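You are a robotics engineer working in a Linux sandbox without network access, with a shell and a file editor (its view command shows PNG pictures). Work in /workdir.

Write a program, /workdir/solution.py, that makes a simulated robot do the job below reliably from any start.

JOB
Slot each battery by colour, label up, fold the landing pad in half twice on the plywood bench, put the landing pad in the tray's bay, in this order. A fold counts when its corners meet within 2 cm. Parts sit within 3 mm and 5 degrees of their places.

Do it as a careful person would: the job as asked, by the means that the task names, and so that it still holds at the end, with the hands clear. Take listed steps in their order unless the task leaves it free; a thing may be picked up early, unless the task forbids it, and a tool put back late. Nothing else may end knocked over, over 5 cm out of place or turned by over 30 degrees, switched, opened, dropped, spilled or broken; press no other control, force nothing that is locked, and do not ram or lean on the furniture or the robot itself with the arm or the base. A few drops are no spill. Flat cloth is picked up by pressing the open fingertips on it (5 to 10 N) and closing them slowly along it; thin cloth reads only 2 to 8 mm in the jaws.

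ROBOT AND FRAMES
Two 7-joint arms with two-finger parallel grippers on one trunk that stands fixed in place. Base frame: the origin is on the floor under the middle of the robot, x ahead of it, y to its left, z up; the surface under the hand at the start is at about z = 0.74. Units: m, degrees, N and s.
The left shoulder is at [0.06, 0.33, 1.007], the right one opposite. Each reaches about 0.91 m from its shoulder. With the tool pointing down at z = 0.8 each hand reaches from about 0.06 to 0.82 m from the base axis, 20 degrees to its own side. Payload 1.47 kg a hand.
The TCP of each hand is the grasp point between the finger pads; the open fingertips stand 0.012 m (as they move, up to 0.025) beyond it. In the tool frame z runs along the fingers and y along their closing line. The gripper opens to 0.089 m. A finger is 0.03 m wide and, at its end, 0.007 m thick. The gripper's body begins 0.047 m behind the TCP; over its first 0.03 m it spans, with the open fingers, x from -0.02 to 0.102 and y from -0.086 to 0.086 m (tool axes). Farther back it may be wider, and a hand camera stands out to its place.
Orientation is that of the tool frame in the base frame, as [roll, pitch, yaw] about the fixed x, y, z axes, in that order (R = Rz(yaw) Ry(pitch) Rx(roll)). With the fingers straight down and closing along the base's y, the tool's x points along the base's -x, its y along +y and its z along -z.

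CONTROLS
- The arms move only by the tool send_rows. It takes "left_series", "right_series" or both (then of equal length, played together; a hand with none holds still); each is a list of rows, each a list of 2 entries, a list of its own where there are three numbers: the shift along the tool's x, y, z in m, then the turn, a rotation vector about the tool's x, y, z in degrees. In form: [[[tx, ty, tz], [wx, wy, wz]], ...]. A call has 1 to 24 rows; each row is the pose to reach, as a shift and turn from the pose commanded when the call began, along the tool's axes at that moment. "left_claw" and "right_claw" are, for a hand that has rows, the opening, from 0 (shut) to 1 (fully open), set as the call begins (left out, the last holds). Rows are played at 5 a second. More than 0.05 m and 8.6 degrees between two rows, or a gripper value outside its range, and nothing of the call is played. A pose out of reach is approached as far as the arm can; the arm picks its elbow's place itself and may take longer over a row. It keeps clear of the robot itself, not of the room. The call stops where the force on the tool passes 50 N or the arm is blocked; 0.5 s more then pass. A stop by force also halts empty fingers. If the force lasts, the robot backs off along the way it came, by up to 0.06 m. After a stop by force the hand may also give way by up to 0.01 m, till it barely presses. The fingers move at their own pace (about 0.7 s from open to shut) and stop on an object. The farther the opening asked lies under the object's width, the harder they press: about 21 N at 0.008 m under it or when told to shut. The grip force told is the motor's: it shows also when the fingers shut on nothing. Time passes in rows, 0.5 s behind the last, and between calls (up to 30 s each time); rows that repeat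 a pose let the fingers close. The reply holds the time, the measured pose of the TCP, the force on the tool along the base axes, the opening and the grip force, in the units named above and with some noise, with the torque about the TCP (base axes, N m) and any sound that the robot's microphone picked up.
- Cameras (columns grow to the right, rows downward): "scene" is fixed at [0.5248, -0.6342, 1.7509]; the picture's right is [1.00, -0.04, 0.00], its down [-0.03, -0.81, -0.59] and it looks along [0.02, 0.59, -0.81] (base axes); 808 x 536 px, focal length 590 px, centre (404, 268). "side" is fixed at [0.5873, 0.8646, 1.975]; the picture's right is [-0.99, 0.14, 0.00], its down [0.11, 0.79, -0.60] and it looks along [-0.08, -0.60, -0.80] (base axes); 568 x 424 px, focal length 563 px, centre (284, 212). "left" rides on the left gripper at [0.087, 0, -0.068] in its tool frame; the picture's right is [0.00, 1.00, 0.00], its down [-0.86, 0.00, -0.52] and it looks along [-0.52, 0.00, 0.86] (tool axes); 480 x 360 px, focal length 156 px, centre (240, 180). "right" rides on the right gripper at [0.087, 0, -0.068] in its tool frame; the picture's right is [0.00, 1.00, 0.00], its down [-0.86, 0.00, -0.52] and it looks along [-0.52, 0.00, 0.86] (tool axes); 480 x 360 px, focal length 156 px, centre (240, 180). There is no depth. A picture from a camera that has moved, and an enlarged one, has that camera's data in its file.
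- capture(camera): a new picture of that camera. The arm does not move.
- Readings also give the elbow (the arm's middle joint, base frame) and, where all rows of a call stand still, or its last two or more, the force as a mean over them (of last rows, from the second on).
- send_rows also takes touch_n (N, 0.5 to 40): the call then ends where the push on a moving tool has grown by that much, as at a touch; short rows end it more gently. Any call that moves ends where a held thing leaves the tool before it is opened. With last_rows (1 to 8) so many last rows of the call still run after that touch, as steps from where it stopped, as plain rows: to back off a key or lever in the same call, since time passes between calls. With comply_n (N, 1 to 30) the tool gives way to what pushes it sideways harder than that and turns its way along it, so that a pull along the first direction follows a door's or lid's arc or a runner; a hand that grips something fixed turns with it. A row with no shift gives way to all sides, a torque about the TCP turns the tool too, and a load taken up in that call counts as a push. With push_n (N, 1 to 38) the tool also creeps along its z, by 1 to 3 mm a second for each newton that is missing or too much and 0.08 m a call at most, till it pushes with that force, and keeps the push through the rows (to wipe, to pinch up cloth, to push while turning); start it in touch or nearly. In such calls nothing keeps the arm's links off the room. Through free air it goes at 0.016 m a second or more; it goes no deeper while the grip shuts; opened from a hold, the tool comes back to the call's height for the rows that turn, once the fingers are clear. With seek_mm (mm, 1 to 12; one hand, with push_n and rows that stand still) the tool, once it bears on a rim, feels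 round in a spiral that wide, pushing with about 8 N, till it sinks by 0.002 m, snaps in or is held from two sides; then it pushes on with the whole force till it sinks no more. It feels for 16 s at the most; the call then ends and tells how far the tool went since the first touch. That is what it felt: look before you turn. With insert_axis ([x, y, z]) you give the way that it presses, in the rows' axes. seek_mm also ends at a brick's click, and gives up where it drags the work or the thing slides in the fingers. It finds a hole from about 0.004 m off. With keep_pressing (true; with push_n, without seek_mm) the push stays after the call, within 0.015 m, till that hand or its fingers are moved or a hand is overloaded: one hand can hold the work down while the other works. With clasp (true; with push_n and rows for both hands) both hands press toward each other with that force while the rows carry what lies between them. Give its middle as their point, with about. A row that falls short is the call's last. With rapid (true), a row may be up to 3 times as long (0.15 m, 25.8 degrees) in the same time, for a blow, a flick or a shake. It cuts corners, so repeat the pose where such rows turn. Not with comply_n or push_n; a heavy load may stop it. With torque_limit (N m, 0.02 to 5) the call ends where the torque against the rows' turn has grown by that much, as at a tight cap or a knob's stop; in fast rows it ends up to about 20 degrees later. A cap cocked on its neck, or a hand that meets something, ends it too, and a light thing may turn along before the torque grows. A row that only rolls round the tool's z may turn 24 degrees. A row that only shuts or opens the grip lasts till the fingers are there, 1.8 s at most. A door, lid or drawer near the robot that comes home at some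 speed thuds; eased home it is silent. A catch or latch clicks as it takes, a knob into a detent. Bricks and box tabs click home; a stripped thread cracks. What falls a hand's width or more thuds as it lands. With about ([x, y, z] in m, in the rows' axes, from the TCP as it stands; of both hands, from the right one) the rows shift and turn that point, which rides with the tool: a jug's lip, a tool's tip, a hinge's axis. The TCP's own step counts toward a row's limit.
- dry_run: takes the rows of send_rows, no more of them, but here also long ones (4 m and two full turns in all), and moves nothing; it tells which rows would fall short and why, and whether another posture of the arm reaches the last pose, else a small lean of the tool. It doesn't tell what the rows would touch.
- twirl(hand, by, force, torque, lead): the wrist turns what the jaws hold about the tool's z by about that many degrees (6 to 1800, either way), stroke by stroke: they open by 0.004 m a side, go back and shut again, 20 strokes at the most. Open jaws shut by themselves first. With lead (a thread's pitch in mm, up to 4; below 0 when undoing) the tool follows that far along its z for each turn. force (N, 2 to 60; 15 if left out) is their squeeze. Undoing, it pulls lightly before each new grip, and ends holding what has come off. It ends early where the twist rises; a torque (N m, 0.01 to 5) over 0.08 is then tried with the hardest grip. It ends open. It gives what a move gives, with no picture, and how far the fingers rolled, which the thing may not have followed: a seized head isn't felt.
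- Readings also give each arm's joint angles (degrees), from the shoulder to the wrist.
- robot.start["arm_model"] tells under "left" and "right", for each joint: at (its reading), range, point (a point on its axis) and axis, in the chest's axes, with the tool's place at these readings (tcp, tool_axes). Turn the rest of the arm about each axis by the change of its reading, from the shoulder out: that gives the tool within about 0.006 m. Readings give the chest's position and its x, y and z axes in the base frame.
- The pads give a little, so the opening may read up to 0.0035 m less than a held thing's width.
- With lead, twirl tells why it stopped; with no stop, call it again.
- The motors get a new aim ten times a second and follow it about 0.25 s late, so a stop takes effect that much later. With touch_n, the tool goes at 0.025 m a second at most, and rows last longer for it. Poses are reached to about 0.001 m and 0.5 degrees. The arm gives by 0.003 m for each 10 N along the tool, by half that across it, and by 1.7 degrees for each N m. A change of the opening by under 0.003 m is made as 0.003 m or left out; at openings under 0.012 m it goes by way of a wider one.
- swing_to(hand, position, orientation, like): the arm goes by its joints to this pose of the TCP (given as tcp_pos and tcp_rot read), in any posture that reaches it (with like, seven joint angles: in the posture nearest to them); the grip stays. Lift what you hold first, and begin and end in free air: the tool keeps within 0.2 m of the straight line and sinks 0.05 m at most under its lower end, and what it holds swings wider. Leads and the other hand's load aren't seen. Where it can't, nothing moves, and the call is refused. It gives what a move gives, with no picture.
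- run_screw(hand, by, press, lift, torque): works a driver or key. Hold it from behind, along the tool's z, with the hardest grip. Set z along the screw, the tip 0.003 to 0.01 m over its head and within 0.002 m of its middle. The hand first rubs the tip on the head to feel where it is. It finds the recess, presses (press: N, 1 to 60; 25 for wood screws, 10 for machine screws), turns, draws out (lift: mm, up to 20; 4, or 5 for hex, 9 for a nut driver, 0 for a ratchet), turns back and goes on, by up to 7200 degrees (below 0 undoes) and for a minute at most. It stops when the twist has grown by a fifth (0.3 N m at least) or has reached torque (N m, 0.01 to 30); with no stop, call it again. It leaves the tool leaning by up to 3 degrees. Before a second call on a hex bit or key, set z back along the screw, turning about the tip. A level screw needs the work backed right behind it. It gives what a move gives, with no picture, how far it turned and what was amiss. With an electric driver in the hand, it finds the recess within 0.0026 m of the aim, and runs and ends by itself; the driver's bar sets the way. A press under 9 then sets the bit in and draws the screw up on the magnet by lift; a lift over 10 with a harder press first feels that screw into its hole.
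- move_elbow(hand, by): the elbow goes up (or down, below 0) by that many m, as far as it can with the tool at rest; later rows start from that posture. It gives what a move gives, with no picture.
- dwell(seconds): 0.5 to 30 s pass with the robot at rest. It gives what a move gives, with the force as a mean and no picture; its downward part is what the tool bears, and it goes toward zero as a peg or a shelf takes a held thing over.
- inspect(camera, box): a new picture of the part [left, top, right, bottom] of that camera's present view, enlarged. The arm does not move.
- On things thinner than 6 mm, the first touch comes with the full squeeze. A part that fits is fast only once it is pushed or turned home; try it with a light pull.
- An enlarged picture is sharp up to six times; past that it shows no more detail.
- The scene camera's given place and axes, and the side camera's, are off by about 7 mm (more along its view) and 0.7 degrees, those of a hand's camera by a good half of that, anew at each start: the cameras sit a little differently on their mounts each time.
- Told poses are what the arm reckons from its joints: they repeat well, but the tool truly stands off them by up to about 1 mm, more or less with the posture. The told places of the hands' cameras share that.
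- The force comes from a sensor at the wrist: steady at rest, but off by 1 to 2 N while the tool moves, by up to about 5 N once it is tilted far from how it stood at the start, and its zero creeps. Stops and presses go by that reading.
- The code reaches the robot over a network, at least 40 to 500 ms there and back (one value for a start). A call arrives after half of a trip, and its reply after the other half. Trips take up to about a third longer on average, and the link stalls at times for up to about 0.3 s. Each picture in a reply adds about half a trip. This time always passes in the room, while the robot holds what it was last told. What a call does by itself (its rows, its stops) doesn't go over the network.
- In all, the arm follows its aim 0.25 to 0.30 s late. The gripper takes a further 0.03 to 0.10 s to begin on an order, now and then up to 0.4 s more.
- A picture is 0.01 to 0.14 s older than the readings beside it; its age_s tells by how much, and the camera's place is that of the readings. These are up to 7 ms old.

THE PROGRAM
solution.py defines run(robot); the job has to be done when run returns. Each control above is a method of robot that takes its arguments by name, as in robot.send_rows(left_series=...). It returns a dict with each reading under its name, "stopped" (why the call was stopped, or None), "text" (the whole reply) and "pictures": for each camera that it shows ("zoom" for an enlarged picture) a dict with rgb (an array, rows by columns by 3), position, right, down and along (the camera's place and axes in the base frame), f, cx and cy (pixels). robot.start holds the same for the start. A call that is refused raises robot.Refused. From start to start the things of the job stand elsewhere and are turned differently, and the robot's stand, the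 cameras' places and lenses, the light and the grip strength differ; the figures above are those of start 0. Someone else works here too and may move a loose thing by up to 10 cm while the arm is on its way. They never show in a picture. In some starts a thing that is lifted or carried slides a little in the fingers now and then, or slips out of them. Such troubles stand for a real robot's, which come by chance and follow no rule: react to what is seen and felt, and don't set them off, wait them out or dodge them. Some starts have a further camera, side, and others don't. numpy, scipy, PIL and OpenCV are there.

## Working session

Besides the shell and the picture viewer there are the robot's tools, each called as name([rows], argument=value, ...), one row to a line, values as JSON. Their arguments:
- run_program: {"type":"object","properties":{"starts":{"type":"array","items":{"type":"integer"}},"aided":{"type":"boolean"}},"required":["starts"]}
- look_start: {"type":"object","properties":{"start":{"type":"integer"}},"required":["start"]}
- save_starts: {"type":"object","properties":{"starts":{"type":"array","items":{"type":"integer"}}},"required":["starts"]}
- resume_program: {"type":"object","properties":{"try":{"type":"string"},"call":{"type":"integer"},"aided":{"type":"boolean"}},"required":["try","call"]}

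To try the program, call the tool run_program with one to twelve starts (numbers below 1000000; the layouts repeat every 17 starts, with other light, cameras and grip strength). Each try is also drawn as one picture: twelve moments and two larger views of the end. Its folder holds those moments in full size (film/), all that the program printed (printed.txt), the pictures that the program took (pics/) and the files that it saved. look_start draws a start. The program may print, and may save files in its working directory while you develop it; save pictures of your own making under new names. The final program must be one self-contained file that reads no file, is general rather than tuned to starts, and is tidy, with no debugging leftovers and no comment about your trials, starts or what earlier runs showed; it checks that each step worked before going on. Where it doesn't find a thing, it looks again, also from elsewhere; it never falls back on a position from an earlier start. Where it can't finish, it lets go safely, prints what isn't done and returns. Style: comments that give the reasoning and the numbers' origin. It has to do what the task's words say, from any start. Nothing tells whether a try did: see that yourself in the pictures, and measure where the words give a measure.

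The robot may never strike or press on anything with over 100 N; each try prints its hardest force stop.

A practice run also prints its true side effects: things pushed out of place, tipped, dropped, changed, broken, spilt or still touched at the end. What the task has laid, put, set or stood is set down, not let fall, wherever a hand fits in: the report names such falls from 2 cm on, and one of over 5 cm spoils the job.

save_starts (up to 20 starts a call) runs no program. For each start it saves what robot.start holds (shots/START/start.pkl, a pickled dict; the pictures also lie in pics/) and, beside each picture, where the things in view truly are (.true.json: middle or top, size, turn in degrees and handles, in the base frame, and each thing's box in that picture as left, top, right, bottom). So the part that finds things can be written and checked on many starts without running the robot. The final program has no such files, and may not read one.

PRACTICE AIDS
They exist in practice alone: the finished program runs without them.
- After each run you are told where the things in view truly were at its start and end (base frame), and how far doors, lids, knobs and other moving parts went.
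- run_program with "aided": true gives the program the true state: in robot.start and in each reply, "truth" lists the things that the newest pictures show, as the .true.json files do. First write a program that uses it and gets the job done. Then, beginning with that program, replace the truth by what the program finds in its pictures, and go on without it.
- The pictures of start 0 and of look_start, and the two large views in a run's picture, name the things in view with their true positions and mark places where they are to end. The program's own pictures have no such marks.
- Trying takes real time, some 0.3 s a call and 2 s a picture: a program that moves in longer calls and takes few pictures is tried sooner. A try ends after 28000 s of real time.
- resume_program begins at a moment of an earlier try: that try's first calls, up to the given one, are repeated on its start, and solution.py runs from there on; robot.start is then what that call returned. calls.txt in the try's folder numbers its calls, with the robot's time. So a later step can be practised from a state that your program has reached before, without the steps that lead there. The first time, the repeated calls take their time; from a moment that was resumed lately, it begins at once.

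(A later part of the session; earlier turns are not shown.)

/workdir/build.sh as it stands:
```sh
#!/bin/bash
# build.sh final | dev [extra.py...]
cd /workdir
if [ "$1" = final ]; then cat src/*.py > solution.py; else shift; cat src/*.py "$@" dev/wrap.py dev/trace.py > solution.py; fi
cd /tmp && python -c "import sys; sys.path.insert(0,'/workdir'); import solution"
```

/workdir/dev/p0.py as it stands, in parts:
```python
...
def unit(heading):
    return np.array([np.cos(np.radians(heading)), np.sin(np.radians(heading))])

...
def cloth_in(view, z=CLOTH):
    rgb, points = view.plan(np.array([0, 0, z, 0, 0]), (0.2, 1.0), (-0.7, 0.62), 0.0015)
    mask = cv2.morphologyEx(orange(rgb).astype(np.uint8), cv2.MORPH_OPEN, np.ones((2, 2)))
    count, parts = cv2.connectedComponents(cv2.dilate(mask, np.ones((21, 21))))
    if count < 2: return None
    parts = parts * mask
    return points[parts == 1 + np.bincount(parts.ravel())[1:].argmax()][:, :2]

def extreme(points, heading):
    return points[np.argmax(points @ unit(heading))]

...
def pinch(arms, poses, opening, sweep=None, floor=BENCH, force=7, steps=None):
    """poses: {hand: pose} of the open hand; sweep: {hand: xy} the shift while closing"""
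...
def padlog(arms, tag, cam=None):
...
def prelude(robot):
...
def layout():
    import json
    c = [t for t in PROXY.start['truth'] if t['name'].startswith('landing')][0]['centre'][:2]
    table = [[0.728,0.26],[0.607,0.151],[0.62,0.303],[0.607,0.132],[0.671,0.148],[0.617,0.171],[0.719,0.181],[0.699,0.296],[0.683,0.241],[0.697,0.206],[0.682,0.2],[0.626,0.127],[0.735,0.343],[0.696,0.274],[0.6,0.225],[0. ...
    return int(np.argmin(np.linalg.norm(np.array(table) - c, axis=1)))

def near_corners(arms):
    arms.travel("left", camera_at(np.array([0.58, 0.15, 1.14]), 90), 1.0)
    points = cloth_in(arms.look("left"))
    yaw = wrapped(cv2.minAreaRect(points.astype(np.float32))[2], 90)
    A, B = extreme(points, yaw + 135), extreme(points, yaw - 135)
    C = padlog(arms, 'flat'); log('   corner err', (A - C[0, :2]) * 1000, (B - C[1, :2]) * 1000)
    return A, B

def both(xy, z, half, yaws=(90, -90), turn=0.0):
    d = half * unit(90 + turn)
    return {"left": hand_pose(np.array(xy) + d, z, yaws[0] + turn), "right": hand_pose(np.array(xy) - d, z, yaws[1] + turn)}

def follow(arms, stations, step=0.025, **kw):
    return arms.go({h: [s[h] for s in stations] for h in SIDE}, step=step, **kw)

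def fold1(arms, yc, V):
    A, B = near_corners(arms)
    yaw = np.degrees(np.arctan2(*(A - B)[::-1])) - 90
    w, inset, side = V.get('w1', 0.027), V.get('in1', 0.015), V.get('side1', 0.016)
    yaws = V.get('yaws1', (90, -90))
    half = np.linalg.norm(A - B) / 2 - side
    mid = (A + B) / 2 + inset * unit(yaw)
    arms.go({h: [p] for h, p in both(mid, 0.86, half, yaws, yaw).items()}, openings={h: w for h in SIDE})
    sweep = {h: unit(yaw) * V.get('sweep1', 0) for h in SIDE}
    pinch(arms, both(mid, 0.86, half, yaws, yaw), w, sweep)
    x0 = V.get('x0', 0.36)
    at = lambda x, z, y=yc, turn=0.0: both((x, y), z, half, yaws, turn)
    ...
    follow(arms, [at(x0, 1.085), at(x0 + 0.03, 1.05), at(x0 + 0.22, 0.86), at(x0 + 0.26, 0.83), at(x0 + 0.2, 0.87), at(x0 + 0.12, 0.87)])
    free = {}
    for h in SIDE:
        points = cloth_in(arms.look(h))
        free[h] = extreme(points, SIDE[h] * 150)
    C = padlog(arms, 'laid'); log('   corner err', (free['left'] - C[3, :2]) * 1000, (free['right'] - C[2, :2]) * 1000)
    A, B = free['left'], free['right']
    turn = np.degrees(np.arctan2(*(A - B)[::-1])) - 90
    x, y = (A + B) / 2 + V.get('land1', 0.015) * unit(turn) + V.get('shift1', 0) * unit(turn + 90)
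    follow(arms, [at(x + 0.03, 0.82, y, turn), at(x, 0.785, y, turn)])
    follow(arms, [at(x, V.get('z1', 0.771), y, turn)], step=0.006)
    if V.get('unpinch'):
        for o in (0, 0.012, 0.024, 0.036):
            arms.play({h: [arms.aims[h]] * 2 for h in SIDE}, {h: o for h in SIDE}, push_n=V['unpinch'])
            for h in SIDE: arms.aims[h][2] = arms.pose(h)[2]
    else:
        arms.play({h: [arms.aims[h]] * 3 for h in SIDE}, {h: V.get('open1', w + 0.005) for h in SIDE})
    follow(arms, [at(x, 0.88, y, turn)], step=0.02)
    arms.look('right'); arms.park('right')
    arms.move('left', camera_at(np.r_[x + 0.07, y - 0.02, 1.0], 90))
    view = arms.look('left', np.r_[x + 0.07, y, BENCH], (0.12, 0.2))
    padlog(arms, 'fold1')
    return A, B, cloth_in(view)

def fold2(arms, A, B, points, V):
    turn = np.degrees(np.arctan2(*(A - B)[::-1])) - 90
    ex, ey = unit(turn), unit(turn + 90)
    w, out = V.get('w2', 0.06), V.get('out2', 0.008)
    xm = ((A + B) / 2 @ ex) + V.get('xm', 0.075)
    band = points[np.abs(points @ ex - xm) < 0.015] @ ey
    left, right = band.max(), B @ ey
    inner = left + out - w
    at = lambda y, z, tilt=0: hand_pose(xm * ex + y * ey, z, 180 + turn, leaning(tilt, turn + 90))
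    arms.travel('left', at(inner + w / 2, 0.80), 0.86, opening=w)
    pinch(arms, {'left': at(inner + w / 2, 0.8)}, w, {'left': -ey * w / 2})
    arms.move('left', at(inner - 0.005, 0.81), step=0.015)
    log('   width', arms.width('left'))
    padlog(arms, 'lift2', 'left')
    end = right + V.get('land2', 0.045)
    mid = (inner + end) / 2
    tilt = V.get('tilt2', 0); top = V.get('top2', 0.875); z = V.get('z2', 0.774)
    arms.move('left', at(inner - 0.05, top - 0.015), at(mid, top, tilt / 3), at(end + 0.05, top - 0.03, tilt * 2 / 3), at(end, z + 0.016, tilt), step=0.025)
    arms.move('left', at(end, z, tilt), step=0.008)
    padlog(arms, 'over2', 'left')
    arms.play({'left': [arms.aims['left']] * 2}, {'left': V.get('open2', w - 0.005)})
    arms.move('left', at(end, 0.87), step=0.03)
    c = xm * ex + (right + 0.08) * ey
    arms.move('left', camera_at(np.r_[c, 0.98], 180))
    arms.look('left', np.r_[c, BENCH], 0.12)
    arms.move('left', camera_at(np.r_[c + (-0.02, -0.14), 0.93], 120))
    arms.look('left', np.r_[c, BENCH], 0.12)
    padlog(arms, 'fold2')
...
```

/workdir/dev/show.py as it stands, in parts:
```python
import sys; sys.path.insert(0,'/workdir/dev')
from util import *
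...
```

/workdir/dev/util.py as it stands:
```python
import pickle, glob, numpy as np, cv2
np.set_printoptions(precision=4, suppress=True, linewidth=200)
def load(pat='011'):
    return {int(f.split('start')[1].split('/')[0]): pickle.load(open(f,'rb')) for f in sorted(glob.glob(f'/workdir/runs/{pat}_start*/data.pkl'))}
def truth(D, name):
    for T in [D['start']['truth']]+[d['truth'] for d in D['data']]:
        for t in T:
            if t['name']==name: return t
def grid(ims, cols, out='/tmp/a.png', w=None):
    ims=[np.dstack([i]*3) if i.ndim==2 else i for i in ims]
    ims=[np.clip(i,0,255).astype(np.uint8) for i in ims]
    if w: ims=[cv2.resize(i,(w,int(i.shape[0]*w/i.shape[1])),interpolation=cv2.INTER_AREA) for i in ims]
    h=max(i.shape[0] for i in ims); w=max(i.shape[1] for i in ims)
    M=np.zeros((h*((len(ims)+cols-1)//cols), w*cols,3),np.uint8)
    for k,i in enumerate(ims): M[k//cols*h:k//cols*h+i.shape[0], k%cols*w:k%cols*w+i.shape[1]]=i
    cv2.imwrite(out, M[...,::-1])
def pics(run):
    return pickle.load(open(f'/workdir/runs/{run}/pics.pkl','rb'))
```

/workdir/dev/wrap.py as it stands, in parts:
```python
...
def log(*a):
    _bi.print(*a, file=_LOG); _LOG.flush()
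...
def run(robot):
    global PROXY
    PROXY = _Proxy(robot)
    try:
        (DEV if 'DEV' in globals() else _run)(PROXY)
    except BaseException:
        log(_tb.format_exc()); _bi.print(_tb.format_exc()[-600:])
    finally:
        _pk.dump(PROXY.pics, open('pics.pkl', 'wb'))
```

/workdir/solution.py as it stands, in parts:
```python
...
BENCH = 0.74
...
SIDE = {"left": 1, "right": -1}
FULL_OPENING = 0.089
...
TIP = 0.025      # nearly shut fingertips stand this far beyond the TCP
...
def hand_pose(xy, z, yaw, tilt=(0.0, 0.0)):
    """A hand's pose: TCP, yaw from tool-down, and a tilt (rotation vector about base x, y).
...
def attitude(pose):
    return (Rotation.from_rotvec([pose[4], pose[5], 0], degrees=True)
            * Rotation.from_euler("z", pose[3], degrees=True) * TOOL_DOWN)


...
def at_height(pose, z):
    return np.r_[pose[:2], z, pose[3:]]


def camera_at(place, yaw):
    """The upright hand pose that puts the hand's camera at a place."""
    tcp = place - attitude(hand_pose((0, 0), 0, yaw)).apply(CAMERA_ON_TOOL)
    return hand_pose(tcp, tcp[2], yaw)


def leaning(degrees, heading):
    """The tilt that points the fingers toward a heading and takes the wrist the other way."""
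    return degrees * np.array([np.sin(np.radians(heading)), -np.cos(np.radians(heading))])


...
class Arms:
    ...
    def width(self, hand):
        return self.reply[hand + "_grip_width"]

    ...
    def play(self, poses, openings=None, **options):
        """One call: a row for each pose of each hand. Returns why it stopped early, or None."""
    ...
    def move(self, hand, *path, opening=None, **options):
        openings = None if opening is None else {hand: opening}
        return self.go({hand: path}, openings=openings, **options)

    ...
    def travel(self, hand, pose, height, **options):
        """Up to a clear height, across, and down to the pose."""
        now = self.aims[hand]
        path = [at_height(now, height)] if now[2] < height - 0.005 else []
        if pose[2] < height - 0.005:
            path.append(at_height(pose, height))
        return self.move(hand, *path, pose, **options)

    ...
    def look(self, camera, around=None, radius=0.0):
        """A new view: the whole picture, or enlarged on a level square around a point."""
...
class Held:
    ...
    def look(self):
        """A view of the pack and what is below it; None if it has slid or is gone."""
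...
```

```bash
cd /workdir && grep -E 'capture|inspect' runs/015_start1/log.txt | tail -14 | cut -c1-120; python - <<'E'
import sys; sys.path.insert(0,'dev')
from util import *
ims=[]
for s in (1,4,5):
    P=pics(f'015_start{s}'); ks=[k for k in sorted(P) if 'fold' in P[k]['where'] or 'near' in P[k]['where']]
    sel=[ks[0]]+[k for k in ks if P[k]['pic']['f']>160]
    for k in sel:
        im=cv2.resize(P[k]['pic']['rgb'],(400,300),interpolation=cv2.INTER_AREA); cv2.putText(im,f'{s} #{k}',(3,14),0,0.45,(0,255,255)); ims.append(im)
    print(len(sel))
grid(ims,4)
E
```

```text
#31 inspect {'camera': 'left', 'box': [186, 131, 294, 213]} [look<calibrate<calibrate_left<prelude<DEV]
#35 capture {'camera': 'left'} [look<near_corners<fold1<DEV]
#45 capture {'camera': 'left'} [padlog<fold1<DEV]
#47 capture {'camera': 'left'} [look<fold1<DEV]
#48 capture {'camera': 'right'} [look<fold1<DEV]
#53 capture {'camera': 'right'} [look<fold1<DEV]
#56 capture {'camera': 'left'} [look<fold1<DEV]
#57 inspect {'camera': 'left', 'box': [0, 0, 480, 360]} [look<fold1<DEV]
#68 capture {'camera': 'left'} [padlog<fold2<DEV]
#71 capture {'camera': 'left'} [padlog<fold2<DEV]
#75 capture {'camera': 'left'} [look<fold2<DEV]
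#76 inspect {'camera': 'left', 'box': [86, 0, 402, 236]} [look<fold2<DEV]
#78 capture {'camera': 'left'} [look<fold2<DEV]
#79 inspect {'camera': 'left', 'box': [34, 14, 348, 250]} [look<fold2<DEV]
3
3
3
```

View /tmp/a.png

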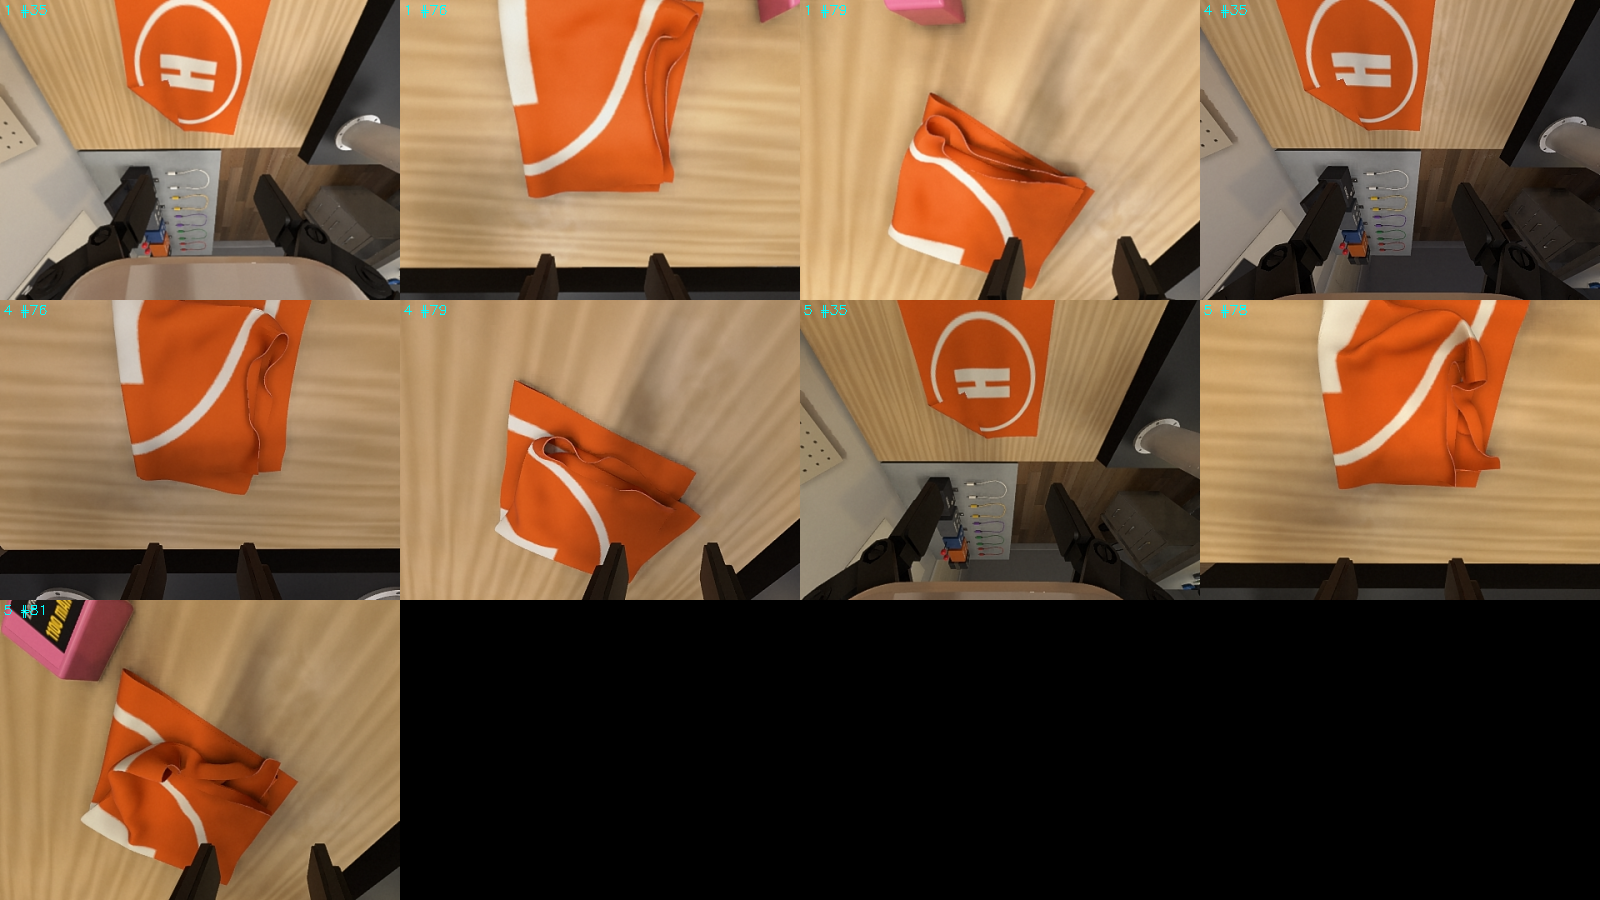

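```bash
cd /workdir && python - <<'E'
s=open('dev/p0.py').read()
s=s.replace("np.ones((2, 2)))","np.ones((1, 1)))")
a=s.index('def near_corners'); b=s.index('def both')
s=s[:a]+'''def near_corners(arms):
    arms.travel("left", camera_at(np.array([0.68, 0.2, 1.12]), 180), 1.0, opening=FULL_OPENING)
    points = cloth_in(arms.look("left"))
    A, B = extreme(points, 135), extreme(points, -135)
    C = padlog(arms, 'flat'); log('   corner err', (A - C[0, :2]) * 1000, (B - C[1, :2]) * 1000)
    yaw = np.degrees(np.arctan2(*(A - B)[::-1])) - 90
    follow(arms, [both((A + B) / 2, 0.87, 0.165, (90, -90), yaw)], step=0.04)
    A, B = (extreme(cloth_in(arms.look(h, np.r_[c, BENCH], 0.05)), yaw + 135 * SIDE[h]) for h, c in (("left", A), ("right", B)))
    log('   corner err', (A - C[0, :2]) * 1000, (B - C[1, :2]) * 1000)
    return A, B

'''+s[b:]
s=s.replace("V.get('w1', 0.027), V.get('in1', 0.015), V.get('side1', 0.016)","V.get('w1', 0.036), V.get('in1', 0.019), V.get('side1', 0.014)")
s=s.replace("V.get('land1', 0.015)","V.get('land1', 0.022)").replace("V.get('z1', 0.771)","V.get('z1', 0.773)")
s=s.replace("    follow(arms, [at(x + 0.03, 0.82, y, turn)","    half += V.get('spread', 0.002)\n    follow(arms, [at(x + 0.03, 0.82, y, turn)")
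s=s.replace("camera_at(np.r_[x + 0.07, y - 0.02, 1.0], 90)","camera_at(np.r_[x + 0.11, y, 0.98], 180)")
a=s.index('def fold2')
s=s[:a]+'''def after2(arms, c):
    arms.travel('left', camera_at(np.r_[c + (0.04, 0), 0.98], 180), 0.87)
    arms.look('left', np.r_[c, BENCH], 0.12)
    padlog(arms, 'fold2')

def fold2(arms, A, B, points, V):
    turn = np.degrees(np.arctan2(*(A - B)[::-1])) - 90
    ex, ey = unit(turn), unit(turn + 90)
    w, out = V.get('w2', 0.06), V.get('out2', 0.006)
    xm = ((A + B) / 2 @ ex) + V.get('xm', 0.075)
    band = points[np.abs(points @ ex - xm) < 0.015] @ ey
    left = band.max()
    inner = left + out - w
    at = lambda y, z, tilt=0: hand_pose(xm * ex + y * ey, z, 180 + turn, leaning(tilt, turn + 90))
    arms.travel('left', at(inner + w / 2, 0.80), 0.86, opening=w)
    pinch(arms, {'left': at(inner + w / 2, 0.8)}, w, {'left': -ey * w / 2})
    arms.move('left', at(inner - 0.005, 0.81), step=0.015)
    log('   width', arms.width('left'))
    C = padlog(arms, 'lift2', 'left')
    right = (C[1, :2] + C[2, :2]) / 2 @ ey
    end = right + V.get('land2', 0.045)
    mid = (inner + end) / 2
    tilt = V.get('tilt2', 0); top = V.get('top2', 0.875); z = V.get('z2', 0.774)
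    arms.move('left', at(inner - 0.05, top - 0.015), at(mid, top, tilt / 3), at(end + 0.05, top - 0.03, tilt * 2 / 3), at(end, z + 0.016, tilt), step=0.025)
    arms.move('left', at(end, z, tilt), step=0.008)
    padlog(arms, 'over2', 'left')
    o = V.get('open2', 0.03)
    if V.get('iron'):
        arms.play({'left': [at(end - o / 4, z, tilt), at(end - o / 2, z, tilt)]}, {'left': o})
        padlog(arms, 'open2', 'left')
        arms.move('left', at(end - V['iron'], z + 0.002, tilt), step=0.01)
    else:
        arms.play({'left': [arms.aims['left']] * 2}, {'left': o})
    arms.move('left', at_height(arms.aims['left'], 0.87), step=0.03)
    after2(arms, xm * ex + (right + 0.08) * ey)

def fold2c(arms, A, B, points, V):
    """corner grips"""
    C = padlog(arms, 'before2')
    A = (C[0, :2] + C[3, :2]) / 2
    kind, lean1, lean0 = V['kind'], V.get('lean1', 0), V.get('lean0', 0)
    def tip_at(xy, z, yaw, lean):
        p = hand_pose(xy, z, yaw, leaning(lean, yaw + V.get('lsign', 180)))
        p[:3] -= attitude(p).apply([0, 0, TIP]) - np.array([0, 0, 0.015 * abs(np.sin(np.radians(lean)))])
        return p
    if kind == 'diag':
        yaw0, yaw1, w = V.get('yaw0', 315), V.get('yaw1', 225), V.get('w2', 0.067)
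        g = A + V.get('in2', 0.016) * unit(-45); sweep = None; g1 = g
    else:
        yaw0, yaw1, w = V.get('yaw0', 270), V.get('yaw1', 270), V.get('w2', 0.05)
        g = A + (w / 2 - 0.006, -V.get('in2', 0.016)); sweep = {'left': (w / 2, 0)}; g1 = g + (w / 2, 0)
    arms.travel('left', hand_pose(g, 0.80, yaw0), 0.86, opening=w)
    pinch(arms, {'left': hand_pose(g, 0.8, yaw0)}, w, sweep)
    arms.move('left', tip_at(g1 + (0, -0.008), 0.785, yaw0, 0), step=0.015)
    log('   width', arms.width('left'))
    C = padlog(arms, 'lift2', 'left')
    B = (C[1, :2] + C[2, :2]) / 2
    e = B + V['land']
    path = []
    for t, z in ((0.15, 0.835), (0.5, 0.865), (0.8, 0.83), (1, V.get('z2', 0.755) + 0.015), (1, V.get('z2', 0.755))):
        k = min(1, t / 0.8)
        path.append(tip_at(g1 + t * (e - g1), z, yaw0 + (yaw1 - yaw0) * k, lean1 * k))
    arms.move('left', *path, step=0.025)
    padlog(arms, 'over2', 'left')
    arms.play({'left': [arms.aims['left']] * 2}, {'left': V.get('open2', 0.04)})
    padlog(arms, 'open2', 'left')
    p = arms.aims['left'].copy(); p[:3] += attitude(p).apply([0, 0, -0.05])
    arms.move('left', p, at_height(p, 0.87), step=0.02)
    after2(arms, B + (0.08, 0.08))
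TRACE = []
'''
open('dev/p0.py','w').write(s)
E
cat > dev/x2.py <<'E'
VARIANTS = {
 1: dict(z2=0.80, land2=0.035, open2=0.06),
 3: dict(z2=0.778, land2=0.05, iron=0.08),
 4: dict(xm=0.035, w2=0.05, z2=0.778, land2=0.04, iron=0.07),
 5: dict(kind='diag', yaw0=135, yaw1=45, land=(0.015, 0.025)),
 9: dict(kind='diag', lean1=50, land=(0.015, 0.025), z2=0.765),
 10: dict(kind='near', lean1=50, land=(0.03, 0.025), z2=0.765),
 14: dict(kind='near', yaw0=90, yaw1=90, land=(0.03, 0.025)),
 16: dict(z2=0.785, land2=0.05, iron=0.08, tilt2=45),
}
def DEV(robot):
    V = VARIANTS[layout()]; log(V)
    arms, tray, labels = prelude(robot)
    yc = max(0.1, max(l[1] for l in labels.values()) + 0.22)
    A, B, points = fold1(arms, yc, V)
    (fold2c if 'kind' in V else fold2)(arms, A, B, points, V)
E
sed -i 's/_bi.print(_tb.format_exc()\[-600:\])/_bi.print(_tb.format_exc()[-150:])/' dev/wrap.py
cat > dev/pl.sh <<'E'
#!/bin/bash
# pl.sh run [pattern]
for d in $(ls -d /workdir/runs/$1_start* | sort -t t -k 3 -n); do echo "== ${d##*/}"; grep -E "${2:-^\{|@@|   corner|   width|STOP|Error}" $d/log.txt | grep -vE '@@ (flat|before2)' | sed -E "s/ c \[[^]]*\]//; s/, /,/g; s/'//g" | cut -c1-${W:-170}; done
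E
chmod +x dev/pl.sh; python - <<'E'
import sys; sys.path.insert(0,'/workdir')
from solution import *
p=hand_pose((0,0),0,270,leaning(50,270+180)); print(attitude(p).apply([0,0,1]), attitude(p).apply([1,0,0]))
p=hand_pose((0,0),0,225,leaning(50,225+180)); print(attitude(p).apply([0,0,1]), attitude(p).apply([1,0,0]))
E
./build.sh dev dev/p0.py dev/x2.py
```

```text
[ 0.      0.766  -0.6428] [0.     0.6428 0.766 ]
[ 0.5417  0.5417 -0.6428] [0.4545 0.4545 0.766 ]
```

run_program(starts=[1,3,4,5,9,10,14,16], aided=true)

```text
start 1: the program ran to its end; ended at 118 s after 82 calls; force stops 0; side effects: none; picture: runs/016_start1/film.png
truly, at the start (base frame, m): green flight pack middle [0.621, -0.187, 0.756], turned -103.0 degrees; pink flight pack middle [0.532, -0.118, 0.756], turned -58.0 degrees; white flight pack middle [0.527, -0.215, 0.756], turned -88.0 degrees; blue flight pack middle [0.633, -0.063, 0.756], turned -109.0 degrees; landing pad middle [0.607, 0.151, 0.741], its own corners [[0.469, 0.334, 0.741], [0.428, 0.01, 0.741], [0.757, -0.026, 0.741], [0.668, 0.167, 0.741]], 88% lying open; plywood bench top [0.625, -0.325, 0.74], turned -90.0 degrees; tray's bay top [0.714, -0.45, 0.744], turned -90.0 degrees; grey field tray middle [0.67, -0.45, 0.758], turned -90.0 degrees
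truly, at the end (base frame, m): green flight pack middle [0.621, -0.187, 0.756], turned -103.0 degrees; pink flight pack middle [0.532, -0.118, 0.756], turned -58.0 degrees; white flight pack middle [0.527, -0.215, 0.756], turned -88.0 degrees; blue flight pack middle [0.633, -0.063, 0.756], turned -109.0 degrees; landing pad middle [0.442, 0.045, 0.746], its own corners [[0.386, 0.061, 0.744], [0.367, -0.019, 0.742], [0.359, -0.023, 0.741], [0.399, 0.045, 0.744]], 24% lying open; plywood bench top [0.625, -0.325, 0.74], turned -90.0 degrees; tray's bay top [0.714, -0.45, 0.744], turned -90.0 degrees; grey field tray middle [0.67, -0.45, 0.758], turned -90.0 degrees

start 3: the program ran to its end; ended at 120 s after 85 calls; force stops 1, the hardest at 50 N; side effects: none; picture: runs/016_start3/film.png
truly, at the start (base frame, m): green flight pack middle [0.614, -0.195, 0.756], turned -85.0 degrees; pink flight pack middle [0.533, -0.056, 0.757], turned -74.0 degrees; white flight pack middle [0.551, -0.185, 0.756], turned -79.0 degrees; blue flight pack middle [0.621, -0.062, 0.756], turned -89.0 degrees; landing pad middle [0.607, 0.132, 0.741], its own corners [[0.43, 0.278, 0.741], [0.464, -0.048, 0.741], [0.796, -0.003, 0.741], [0.66, 0.16, 0.741]], 89% lying open; plywood bench top [0.625, -0.325, 0.74], turned -90.0 degrees; tray's bay top [0.714, -0.45, 0.744], turned -90.0 degrees
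truly, at the end (base frame, m): green flight pack middle [0.614, -0.195, 0.756], turned -85.0 degrees; pink flight pack middle [0.506, -0.054, 0.756], turned -67.0 degrees; white flight pack middle [0.551, -0.185, 0.756], turned -79.0 degrees; blue flight pack middle [0.621, -0.062, 0.756], turned -89.0 degrees; landing pad middle [0.435, 0.253, 0.754], its own corners [[0.385, 0.163, 0.741], [0.373, 0.228, 0.756], [0.5, 0.251, 0.741], [0.405, 0.229, 0.791]], 15% lying open; plywood bench top [0.625, -0.325, 0.74], turned -90.0 degrees; tray's bay top [0.714, -0.45, 0.744], turned -90.0 degrees; grey field tray middle [0.67, -0.45, 0.758], turned -90.0 degrees; white lead middle [0.6, 0.535, 0.742]; white plug middle [0.698, 0.495, 0.746], turned -90.0 degrees

start 4: the program ran to its end; ended at 136 s after 83 calls; force stops 0; side effects: none; picture: runs/016_start4/film.png
truly, at the start (base frame, m): green flight pack middle [0.646, -0.225, 0.756], turned -112.0 degrees; pink flight pack middle [0.568, -0.121, 0.756], turned -112.0 degrees; white flight pack middle [0.572, -0.218, 0.756], turned -120.0 degrees; blue flight pack middle [0.651, -0.054, 0.756], turned -75.0 degrees; landing pad middle [0.671, 0.148, 0.741], its own corners [[0.517, 0.318, 0.741], [0.507, -0.009, 0.741], [0.837, -0.014, 0.741], [0.73, 0.169, 0.741]], 88% lying open; plywood bench top [0.625, -0.325, 0.74], turned -90.0 degrees; tray's bay top [0.714, -0.45, 0.744], turned -90.0 degrees; grey field tray middle [0.67, -0.45, 0.758], turned -90.0 degrees
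truly, at the end (base frame, m): green flight pack middle [0.646, -0.225, 0.756], turned -112.0 degrees; pink flight pack middle [0.568, -0.121, 0.756], turned -112.0 degrees; white flight pack middle [0.572, -0.218, 0.756], turned -120.0 degrees; blue flight pack middle [0.651, -0.054, 0.756], turned -75.0 degrees; landing pad middle [0.408, 0.074, 0.745], its own corners [[0.344, -0.019, 0.757], [0.336, -0.004, 0.742], [0.361, -0.004, 0.741], [0.381, 0.008, 0.755]], 24% lying open; plywood bench top [0.625, -0.325, 0.74], turned -90.0 degrees; tray's bay top [0.714, -0.45, 0.744], turned -90.0 degrees; grey field tray middle [0.67, -0.45, 0.758], turned -90.0 degrees

start 5: the program ran to its end; ended at 119 s after 83 calls; force stops 1, the hardest at 54 N; side effects: none; picture: runs/016_start5/film.png
truly, at the start (base frame, m): green flight pack middle [0.632, -0.166, 0.756], turned -82.0 degrees; pink flight pack middle [0.542, -0.04, 0.756], turned -106.0 degrees; white flight pack middle [0.557, -0.144, 0.756], turned -87.0 degrees; blue flight pack middle [0.64, -0.029, 0.756], turned -72.0 degrees; landing pad middle [0.617, 0.171, 0.741], its own corners [[0.452, 0.332, 0.741], [0.462, 0.005, 0.741], [0.792, 0.02, 0.741], [0.674, 0.196, 0.741]], 89% lying open; plywood bench top [0.625, -0.275, 0.74], turned -90.0 degrees; tray's bay top [0.714, -0.4, 0.744], turned -90.0 degrees; grey field tray middle [0.67, -0.4, 0.758], turned -90.0 degrees
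truly, at the end (base frame, m): green flight pack middle [0.632, -0.166, 0.756], turned -82.0 degrees; pink flight pack middle [0.525, -0.044, 0.756], turned -104.0 degrees; white flight pack middle [0.557, -0.144, 0.756], turned -87.0 degrees; blue flight pack middle [0.64, -0.029, 0.756], turned -72.0 degrees; landing pad middle [0.411, 0.262, 0.759], its own corners [[0.38, 0.322, 0.764], [0.449, 0.33, 0.761], [0.399, 0.237, 0.745], [0.509, 0.285, 0.741]], 18% lying open; plywood bench top [0.625, -0.275, 0.74], turned -90.0 degrees; tray's bay top [0.714, -0.4, 0.744], turned -90.0 degrees; white lead middle [0.6, 0.585, 0.742]; white plug middle [0.698, 0.545, 0.746], turned -90.0 degrees; grey field tray middle [0.67, -0.4, 0.758], turned -90.0 degrees; white plug middle [0.698, 0.625, 0.746], turned -90.0 degrees; yellow lead middle [0.6, 0.73, 0.742]; yellow plug middle [0.698, 0.69, 0.746], turned -90.0 degrees

start 9: the program ran to its end; ended at 128 s after 83 calls; force stops 0; side effects: none; picture: runs/016_start9/film.png
truly, at the start (base frame, m): green flight pack middle [0.628, -0.166, 0.756], turned -98.0 degrees; pink flight pack middle [0.574, -0.06, 0.756], turned -69.0 degrees; white flight pack middle [0.532, -0.152, 0.756], turned -82.0 degrees; blue flight pack middle [0.639, -0.023, 0.756], turned -81.0 degrees; landing pad middle [0.697, 0.206, 0.741], its own corners [[0.58, 0.404, 0.741], [0.503, 0.086, 0.741], [0.825, 0.014, 0.741], [0.759, 0.215, 0.741]], 88% lying open; plywood bench top [0.625, -0.275, 0.74], turned -90.0 degrees; tray's bay top [0.714, -0.4, 0.744], turned -90.0 degrees; grey field tray middle [0.67, -0.4, 0.758], turned -90.0 degrees
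truly, at the end (base frame, m): green flight pack middle [0.628, -0.166, 0.756], turned -98.0 degrees; pink flight pack middle [0.574, -0.06, 0.756], turned -69.0 degrees; white flight pack middle [0.532, -0.152, 0.756], turned -82.0 degrees; blue flight pack middle [0.639, -0.023, 0.756], turned -81.0 degrees; landing pad middle [0.444, 0.333, 0.756], its own corners [[0.419, 0.358, 0.763], [0.475, 0.4, 0.765], [0.415, 0.292, 0.743], [0.461, 0.345, 0.743]], 20% lying open; plywood bench top [0.625, -0.275, 0.74], turned -90.0 degrees; tray's bay top [0.714, -0.4, 0.744], turned -90.0 degrees; white lead middle [0.6, 0.585, 0.742]; white plug middle [0.698, 0.545, 0.746], turned -90.0 degrees; grey field tray middle [0.67, -0.4, 0.758], turned -90.0 degrees; white plug middle [0.698, 0.625, 0.746], turned -90.0 degrees

start 10: the program ran to its end; ended at 199 s after 93 calls; force stops 0; side effects: none; picture: runs/016_start10/film.png
truly, at the start (base frame, m): green flight pack middle [0.656, -0.137, 0.756], turned -112.0 degrees; pink flight pack middle [0.53, -0.078, 0.756], turned -102.0 degrees; white flight pack middle [0.553, -0.178, 0.756], turned -111.0 degrees; blue flight pack middle [0.66, -0.048, 0.756], turned -76.0 degrees; landing pad middle [0.682, 0.2, 0.741], its own corners [[0.487, 0.322, 0.741], [0.566, 0.004, 0.741], [0.885, 0.089, 0.741], [0.733, 0.237, 0.741]], 89% lying open; plywood bench top [0.625, -0.275, 0.74], turned -90.0 degrees; tray's bay top [0.714, -0.4, 0.744], turned -90.0 degrees; grey field tray middle [0.67, -0.4, 0.758], turned -90.0 degrees
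truly, at the end (base frame, m): green flight pack middle [0.656, -0.137, 0.756], turned -112.0 degrees; pink flight pack middle [0.53, -0.078, 0.756], turned -102.0 degrees; white flight pack middle [0.553, -0.178, 0.756], turned -111.0 degrees; blue flight pack middle [0.66, -0.048, 0.756], turned -76.0 degrees; landing pad middle [0.403, 0.048, 0.747], its own corners [[0.315, -0.026, 0.745], [0.338, -0.017, 0.742], [0.328, -0.022, 0.741], [0.318, -0.017, 0.741]], 23% lying open; plywood bench top [0.625, -0.275, 0.74], turned -90.0 degrees; tray's bay top [0.714, -0.4, 0.744], turned -90.0 degrees; grey field tray middle [0.67, -0.4, 0.758], turned -90.0 degrees

start 14: the program ran to its end; ended at 125 s after 81 calls; force stops 0; side effects: none; picture: runs/016_start14/film.png
truly, at the start (base frame, m): green flight pack middle [0.667, -0.139, 0.756], turned -65.0 degrees; pink flight pack middle [0.577, -0.002, 0.756], turned -84.0 degrees; white flight pack middle [0.567, -0.124, 0.756], turned -118.0 degrees; blue flight pack middle [0.652, -0.018, 0.756], turned -95.0 degrees; landing pad middle [0.6, 0.225, 0.741], its own corners [[0.468, 0.414, 0.741], [0.416, 0.091, 0.741], [0.743, 0.043, 0.741], [0.661, 0.239, 0.741]], 88% lying open; plywood bench top [0.625, -0.275, 0.74], turned -90.0 degrees; tray's bay top [0.714, -0.4, 0.744], turned -90.0 degrees; grey field tray middle [0.67, -0.4, 0.758], turned -90.0 degrees
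truly, at the end (base frame, m): green flight pack middle [0.667, -0.139, 0.756], turned -65.0 degrees; pink flight pack middle [0.576, -0.006, 0.756], turned -77.0 degrees; white flight pack middle [0.567, -0.124, 0.756], turned -118.0 degrees; blue flight pack middle [0.652, -0.018, 0.756], turned -95.0 degrees; landing pad middle [0.468, 0.339, 0.757], its own corners [[0.499, 0.329, 0.766], [0.514, 0.368, 0.794], [0.425, 0.314, 0.741], [0.483, 0.369, 0.794]], 14% lying open; plywood bench top [0.625, -0.275, 0.74], turned -90.0 degrees; tray's bay top [0.714, -0.4, 0.744], turned -90.0 degrees; white lead middle [0.6, 0.585, 0.742]; white plug middle [0.698, 0.545, 0.746], turned -90.0 degrees; grey field tray middle [0.67, -0.4, 0.758], turned -90.0 degrees; white plug middle [0.698, 0.625, 0.746], turned -90.0 degrees; yellow lead middle [0.6, 0.73, 0.742]; yellow plug middle [0.698, 0.69, 0.746], turned -90.0 degrees

start 16: the program ran to its end; ended at 107 s after 54 calls; force stops 0; side effects: landing pad is still touched; picture: runs/016_start16/film.png
truly, at the start (base frame, m): green flight pack middle [0.624, -0.235, 0.756], turned -59.0 degrees; pink flight pack middle [0.532, -0.066, 0.756], turned -104.0 degrees; white flight pack middle [0.52, -0.178, 0.756], turned -109.0 degrees; blue flight pack middle [0.669, -0.097, 0.756], turned -101.0 degrees; landing pad middle [0.601, 0.171, 0.741], its own corners [[0.435, 0.331, 0.741], [0.447, 0.003, 0.741], [0.777, 0.021, 0.741], [0.658, 0.197, 0.741]], 88% lying open; plywood bench top [0.625, -0.325, 0.74], turned -90.0 degrees; tray's bay top [0.714, -0.45, 0.744], turned -90.0 degrees; grey field tray middle [0.67, -0.45, 0.758], turned -90.0 degrees
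truly, at the end (base frame, m): green flight pack middle [0.624, -0.235, 0.756], turned -59.0 degrees; pink flight pack middle [0.532, -0.066, 0.756], turned -104.0 degrees; white flight pack middle [0.52, -0.178, 0.756], turned -109.0 degrees; blue flight pack middle [0.669, -0.097, 0.756], turned -101.0 degrees; landing pad middle [0.418, -0.015, 0.758], its own corners [[0.329, 0.039, 0.741], [0.469, -0.012, 0.83], [0.321, -0.011, 0.759], [0.367, -0.011, 0.759]], 24% lying open; plywood bench top [0.625, -0.325, 0.74], turned -90.0 degrees; tray's bay top [0.714, -0.45, 0.744], turned -90.0 degrees; white lead middle [0.6, 0.535, 0.742]; white plug middle [0.698, 0.495, 0.746], turned -90.0 degrees; white plug middle [0.698, 0.575, 0.746], turned -90.0 degrees; yellow lead middle [0.6, 0.68, 0.742]; yellow plug middle [0.698, 0.64, 0.746], turned -90.0 degrees
~~~~~~~~~~~
ValueError: matmul: Input operand 0 does not have enough dimensions (has 0, gufunc core with signature (n?,k),(k,m?)->(n?,m?) requires 1)
```

```bash
cd /workdir; dev/pl.sh 016 | grep -vE '@@ (hang|laid)'; cat > dev/last.py <<'E'
import sys,glob; sys.path.insert(0,'/workdir/dev')
from util import *
# last.py run cols width idx,idx (negative index among the pictures)
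run,cols,w=sys.argv[1],int(sys.argv[2]),int(sys.argv[3]); idx=[int(i) for i in sys.argv[4].split(',')]
ims=[]
for d in sorted(glob.glob(f'/workdir/runs/{run}_start*'),key=lambda d:int(d.split('start')[1])):
    P=pics(d.split('/')[-1]); ks=sorted(P)
    for i in idx:
        im=cv2.resize(P[ks[i]]['pic']['rgb'],(w,w*3//4),interpolation=cv2.INTER_AREA); cv2.putText(im,f"{d.split('start')[1]} #{ks[i]}",(3,14),0,0.45,(0,255,255)); ims.append(im)
grid(ims,cols)
E
python dev/last.py 016 4 380 -1
```

```text
== 016_start1
{z2: 0.8,land2: 0.035,open2: 0.06}
   corner err [ 4.75 -1.25] [5.25 6.25]
   corner err [1.75 0.25] [2.25 1.75]
   widths 0.002 0.002
   corner err [ 3.25 -2.25] [3.25 3.25]
@@ fold1 [[354,296,742],[375,-29,742],[360,-32,741],[369,306,741]] open 0.49 top 0.756 d03,d12 18 15 max 338
   width 0.0027
@@ lift2 [[384,299,768],[371,-20,742],[359,-23,741],[405,289,778]] open 0.43 top 0.807 d03,d12 25 12 max 324
@@ over2 [[396,62,743],[368,-19,742],[359,-23,741],[398,47,746]] open 0.23 top 0.797 d03,d12 15 10 max 93
@@ fold2 [[386,61,744],[367,-19,742],[359,-23,741],[399,45,744]] open 0.24 top 0.789 d03,d12 21 9 max 88
== 016_start3
{z2: 0.778,land2: 0.05,iron: 0.08}
   corner err [ 4.75 -2.25] [ 48.75 -52.75]
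   corner err [ 1.75 -0.75] [12.75  1.25]
#48 71.4  [follow<fold1<DEV] {} l: [0.4513,0.2664,0.796] [179.8,-0.2,-82.1] F[0.2,0.0,0.0] w0.0021/10.7 r: [0.4918,-0.0311,0.7951] [-179.7,0.0,97.9] F[0.1,0.2,0.1] w0.032
   widths 0.0021 0.0328
   corner err [-33.75 -49.75] [   5.25 -299.25]
#56 85.1  [follow<fold1<DEV] {} l: [0.3667,0.2418,0.7973] [179.8,-0.1,-61.8] F[-0.1,-0.1,-0.5] w0.0021/10.9 r: [0.5124,-0.025,0.7989] [-179.9,0.0,118.4] F[0.8,0.1,1.2] w0
@@ fold1 [[330,237,748],[341,271,741],[493,214,741],[340,323,741]] open 0.2 top 0.781 d03,d12 87 162 max 188
   width 0.0027
@@ lift2 [[340,233,754],[349,261,745],[501,237,741],[352,316,776]] open 0.18 top 0.803 d03,d12 87 154 max 172
@@ over2 [[349,226,753],[347,275,758],[479,294,741],[369,300,766]] open 0.13 top 0.784 d03,d12 78 134 max 147
@@ open2 [[346,227,752],[345,278,760],[478,292,741],[376,297,766]] open 0.13 top 0.785 d03,d12 77 135 max 148
@@ fold2 [[385,163,741],[373,228,756],[500,251,741],[405,229,791]] open 0.15 top 0.791 d03,d12 85 130 max 145
== 016_start4
{xm: 0.035,w2: 0.05,z2: 0.778,land2: 0.04,iron: 0.07}
   corner err [ 3.25 -1.75] [2.75 4.25]
   corner err [ 0.25 -0.25] [-0.25  1.25]
   widths 0.0019 0.0019
   corner err [-25.75   9.25] [-13.75  -1.25]
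@@ fold1 [[359,326,744],[346,-5,748],[361,-7,741],[379,322,741]] open 0.46 top 0.757 d03,d12 21 17 max 333
   width 0.004
@@ lift2 [[352,300,793],[344,0,748],[359,-2,741],[378,278,779]] open 0.42 top 0.806 d03,d12 37 17 max 307
@@ over2 [[345,58,761],[346,2,754],[362,-1,741],[372,39,749]] open 0.23 top 0.775 d03,d12 35 21 max 65
@@ open2 [[335,22,773],[339,-4,745],[361,-4,741],[375,36,759]] open 0.23 top 0.773 d03,d12 45 22 max 56
@@ fold2 [[344,-19,757],[336,-4,742],[361,-4,741],[381,8,755]] open 0.24 top 0.765 d03,d12 46 25 max 48
== 016_start5
{kind: diag,yaw0: 135,yaw1: 45,land: (0.015,0.025)}
   corner err [ 3.75 -3.75] [2.75 2.25]
   corner err [ 0.75 -2.25] [ 1.25 -0.75]
   widths 0.002 0.0
   corner err [-58.75 -65.25] [  41.75 -325.25]
#56 80.9  [follow<fold1<DEV] {} l: [0.3835,0.2567,0.7735] [179.8,-0.1,-62.2] F[-0.2,-0.4,0.3] w0.002/17.8 r: [0.5325,-0.0069,0.7972] [178.6,0.4,118.1] F[0.1,-0.4,2.9] w0.
@@ fold1 [[353,257,756],[344,317,763],[499,224,741],[383,389,742]] open 0.23 top 0.775 d03,d12 136 182 max 202
   width 0.0032
@@ lift2 [[352,260,782],[368,313,796],[490,241,741],[377,355,748]] open 0.15 top 0.817 d03,d12 104 152 max 161
@@ over2 [[390,321,765],[452,313,766],[399,237,743],[501,297,741]] open 0.16 top 0.79 d03,d12 116 95 max 118
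@@ open2 [[380,322,764],[449,330,761],[399,237,745],[509,285,741]] open 0.18 top 0.786 d03,d12 136 107 max 136
@@ fold2 [[380,322,764],[449,330,761],[399,237,745],[509,285,741]] open 0.18 top 0.786 d03,d12 136 107 max 136
== 016_start9
{kind: diag,lean1: 50,land: (0.015,0.025),z2: 0.765}
   corner err [ 1.75 -2.25] [3.75 3.75]
   corner err [ 0.25 -0.75] [ 2.25 -0.75]
#48 72.3  [follow<fold1<DEV] {} l: [0.5941,0.3849,0.7947] [179.7,0.0,-103.3] F[0.3,0.5,0.0] w0.002/17.3 r: [0.5252,0.0934,0.794] [-179.8,0.1,76.4] F[0.3,0.2,0.1] w0.0/8.1
   widths 0.002 0.0
   corner err [-104.25    9.25] [  58.25 -386.75]
@@ fold1 [[364,279,757],[343,355,757],[515,290,741],[401,342,741]] open 0.25 top 0.775 d03,d12 75 185 max 185
   width 0.0056
@@ lift2 [[387,294,783],[347,340,796],[498,267,741],[389,323,741]] open 0.17 top 0.814 d03,d12 51 177 max 177
@@ over2 [[437,331,778],[446,354,830],[415,291,741],[458,354,742]] open 0.13 top 0.83 d03,d12 48 113 max 113
@@ open2 [[428,349,776],[475,398,766],[415,292,743],[461,345,743]] open 0.2 top 0.789 d03,d12 47 124 max 124
@@ fold2 [[419,358,763],[475,400,765],[415,292,743],[461,345,743]] open 0.2 top 0.789 d03,d12 48 125 max 125
== 016_start10
{kind: near,lean1: 50,land: (0.03,0.025),z2: 0.765}
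   corner err [ 4.75 -2.75] [3.75 3.25]
   corner err [ 1.75 -1.25] [2.25 1.75]
   widths 0.002 0.0015
   corner err [ 3.75 -0.75] [5.75 3.25]
@@ fold1 [[342,308,742],[360,-20,742],[330,-27,741],[340,311,741]] open 0.51 top 0.756 d03,d12 4 31 max 338
   width 0.0024
@@ lift2 [[383,301,793],[348,-13,742],[328,-22,741],[383,300,780]] open 0.46 top 0.806 d03,d12 13 22 max 332
@@ over2 [[366,10,793],[338,-16,742],[328,-22,741],[366,19,784]] open 0.22 top 0.799 d03,d12 13 12 max 72
@@ open2 [[348,9,792],[338,-16,742],[328,-22,741],[343,17,780]] open 0.22 top 0.8 d03,d12 15 12 max 63
@@ fold2 [[315,-26,745],[338,-17,742],[328,-22,741],[318,-17,741]] open 0.23 top 0.786 d03,d12 10 11 max 25
== 016_start14
{kind: near,yaw0: 90,yaw1: 90,land: (0.03,0.025)}
   corner err [ 4.25 -3.25] [5.25 4.75]
   corner err [ 1.25 -0.25] [0.75 0.25]
   widths 0.0021 0.0
   corner err [ 2.25 -1.75] [  78.75 -308.75]
@@ fold1 [[370,297,755],[353,350,752],[501,287,741],[341,347,741]] open 0.18 top 0.779 d03,d12 59 161 max 171
   width 0.004
@@ lift2 [[400,297,798],[406,330,829],[501,289,741],[383,336,787]] open 0.14 top 0.829 d03,d12 44 136 max 136
@@ over2 [[486,332,770],[489,366,801],[431,314,741],[472,368,767]] open 0.12 top 0.801 d03,d12 39 98 max 98
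@@ open2 [[495,331,772],[510,369,793],[425,313,741],[455,361,780]] open 0.13 top 0.797 d03,d12 51 114 max 114
@@ fold2 [[499,329,766],[514,368,794],[425,314,741],[483,369,794]] open 0.14 top 0.795 d03,d12 51 117 max 117
== 016_start16
{z2: 0.785,land2: 0.05,iron: 0.08,tilt2: 45}
   corner err [ 5.75 -5.75] [4.25 7.25]
   corner err [ 1.25 -1.25] [2.75 1.25]
#48 93.5  [follow<fold1<DEV] {} l: [0.4546,0.3167,0.796] [179.9,0.2,-87.5] F[0.1,0.1,0.0] w0.0/15.5 r: [0.4676,0.0178,0.7952] [-179.9,0.2,92.2] F[0.3,0.2,0.0] w0.0017/11.
   widths 0.0 0.0017
ValueError: matmul: Input operand 0 does not have enough dimensions (has 0,gufunc core with signature (n?,k),(k,m?)->(n?,m?) requires 1)
```

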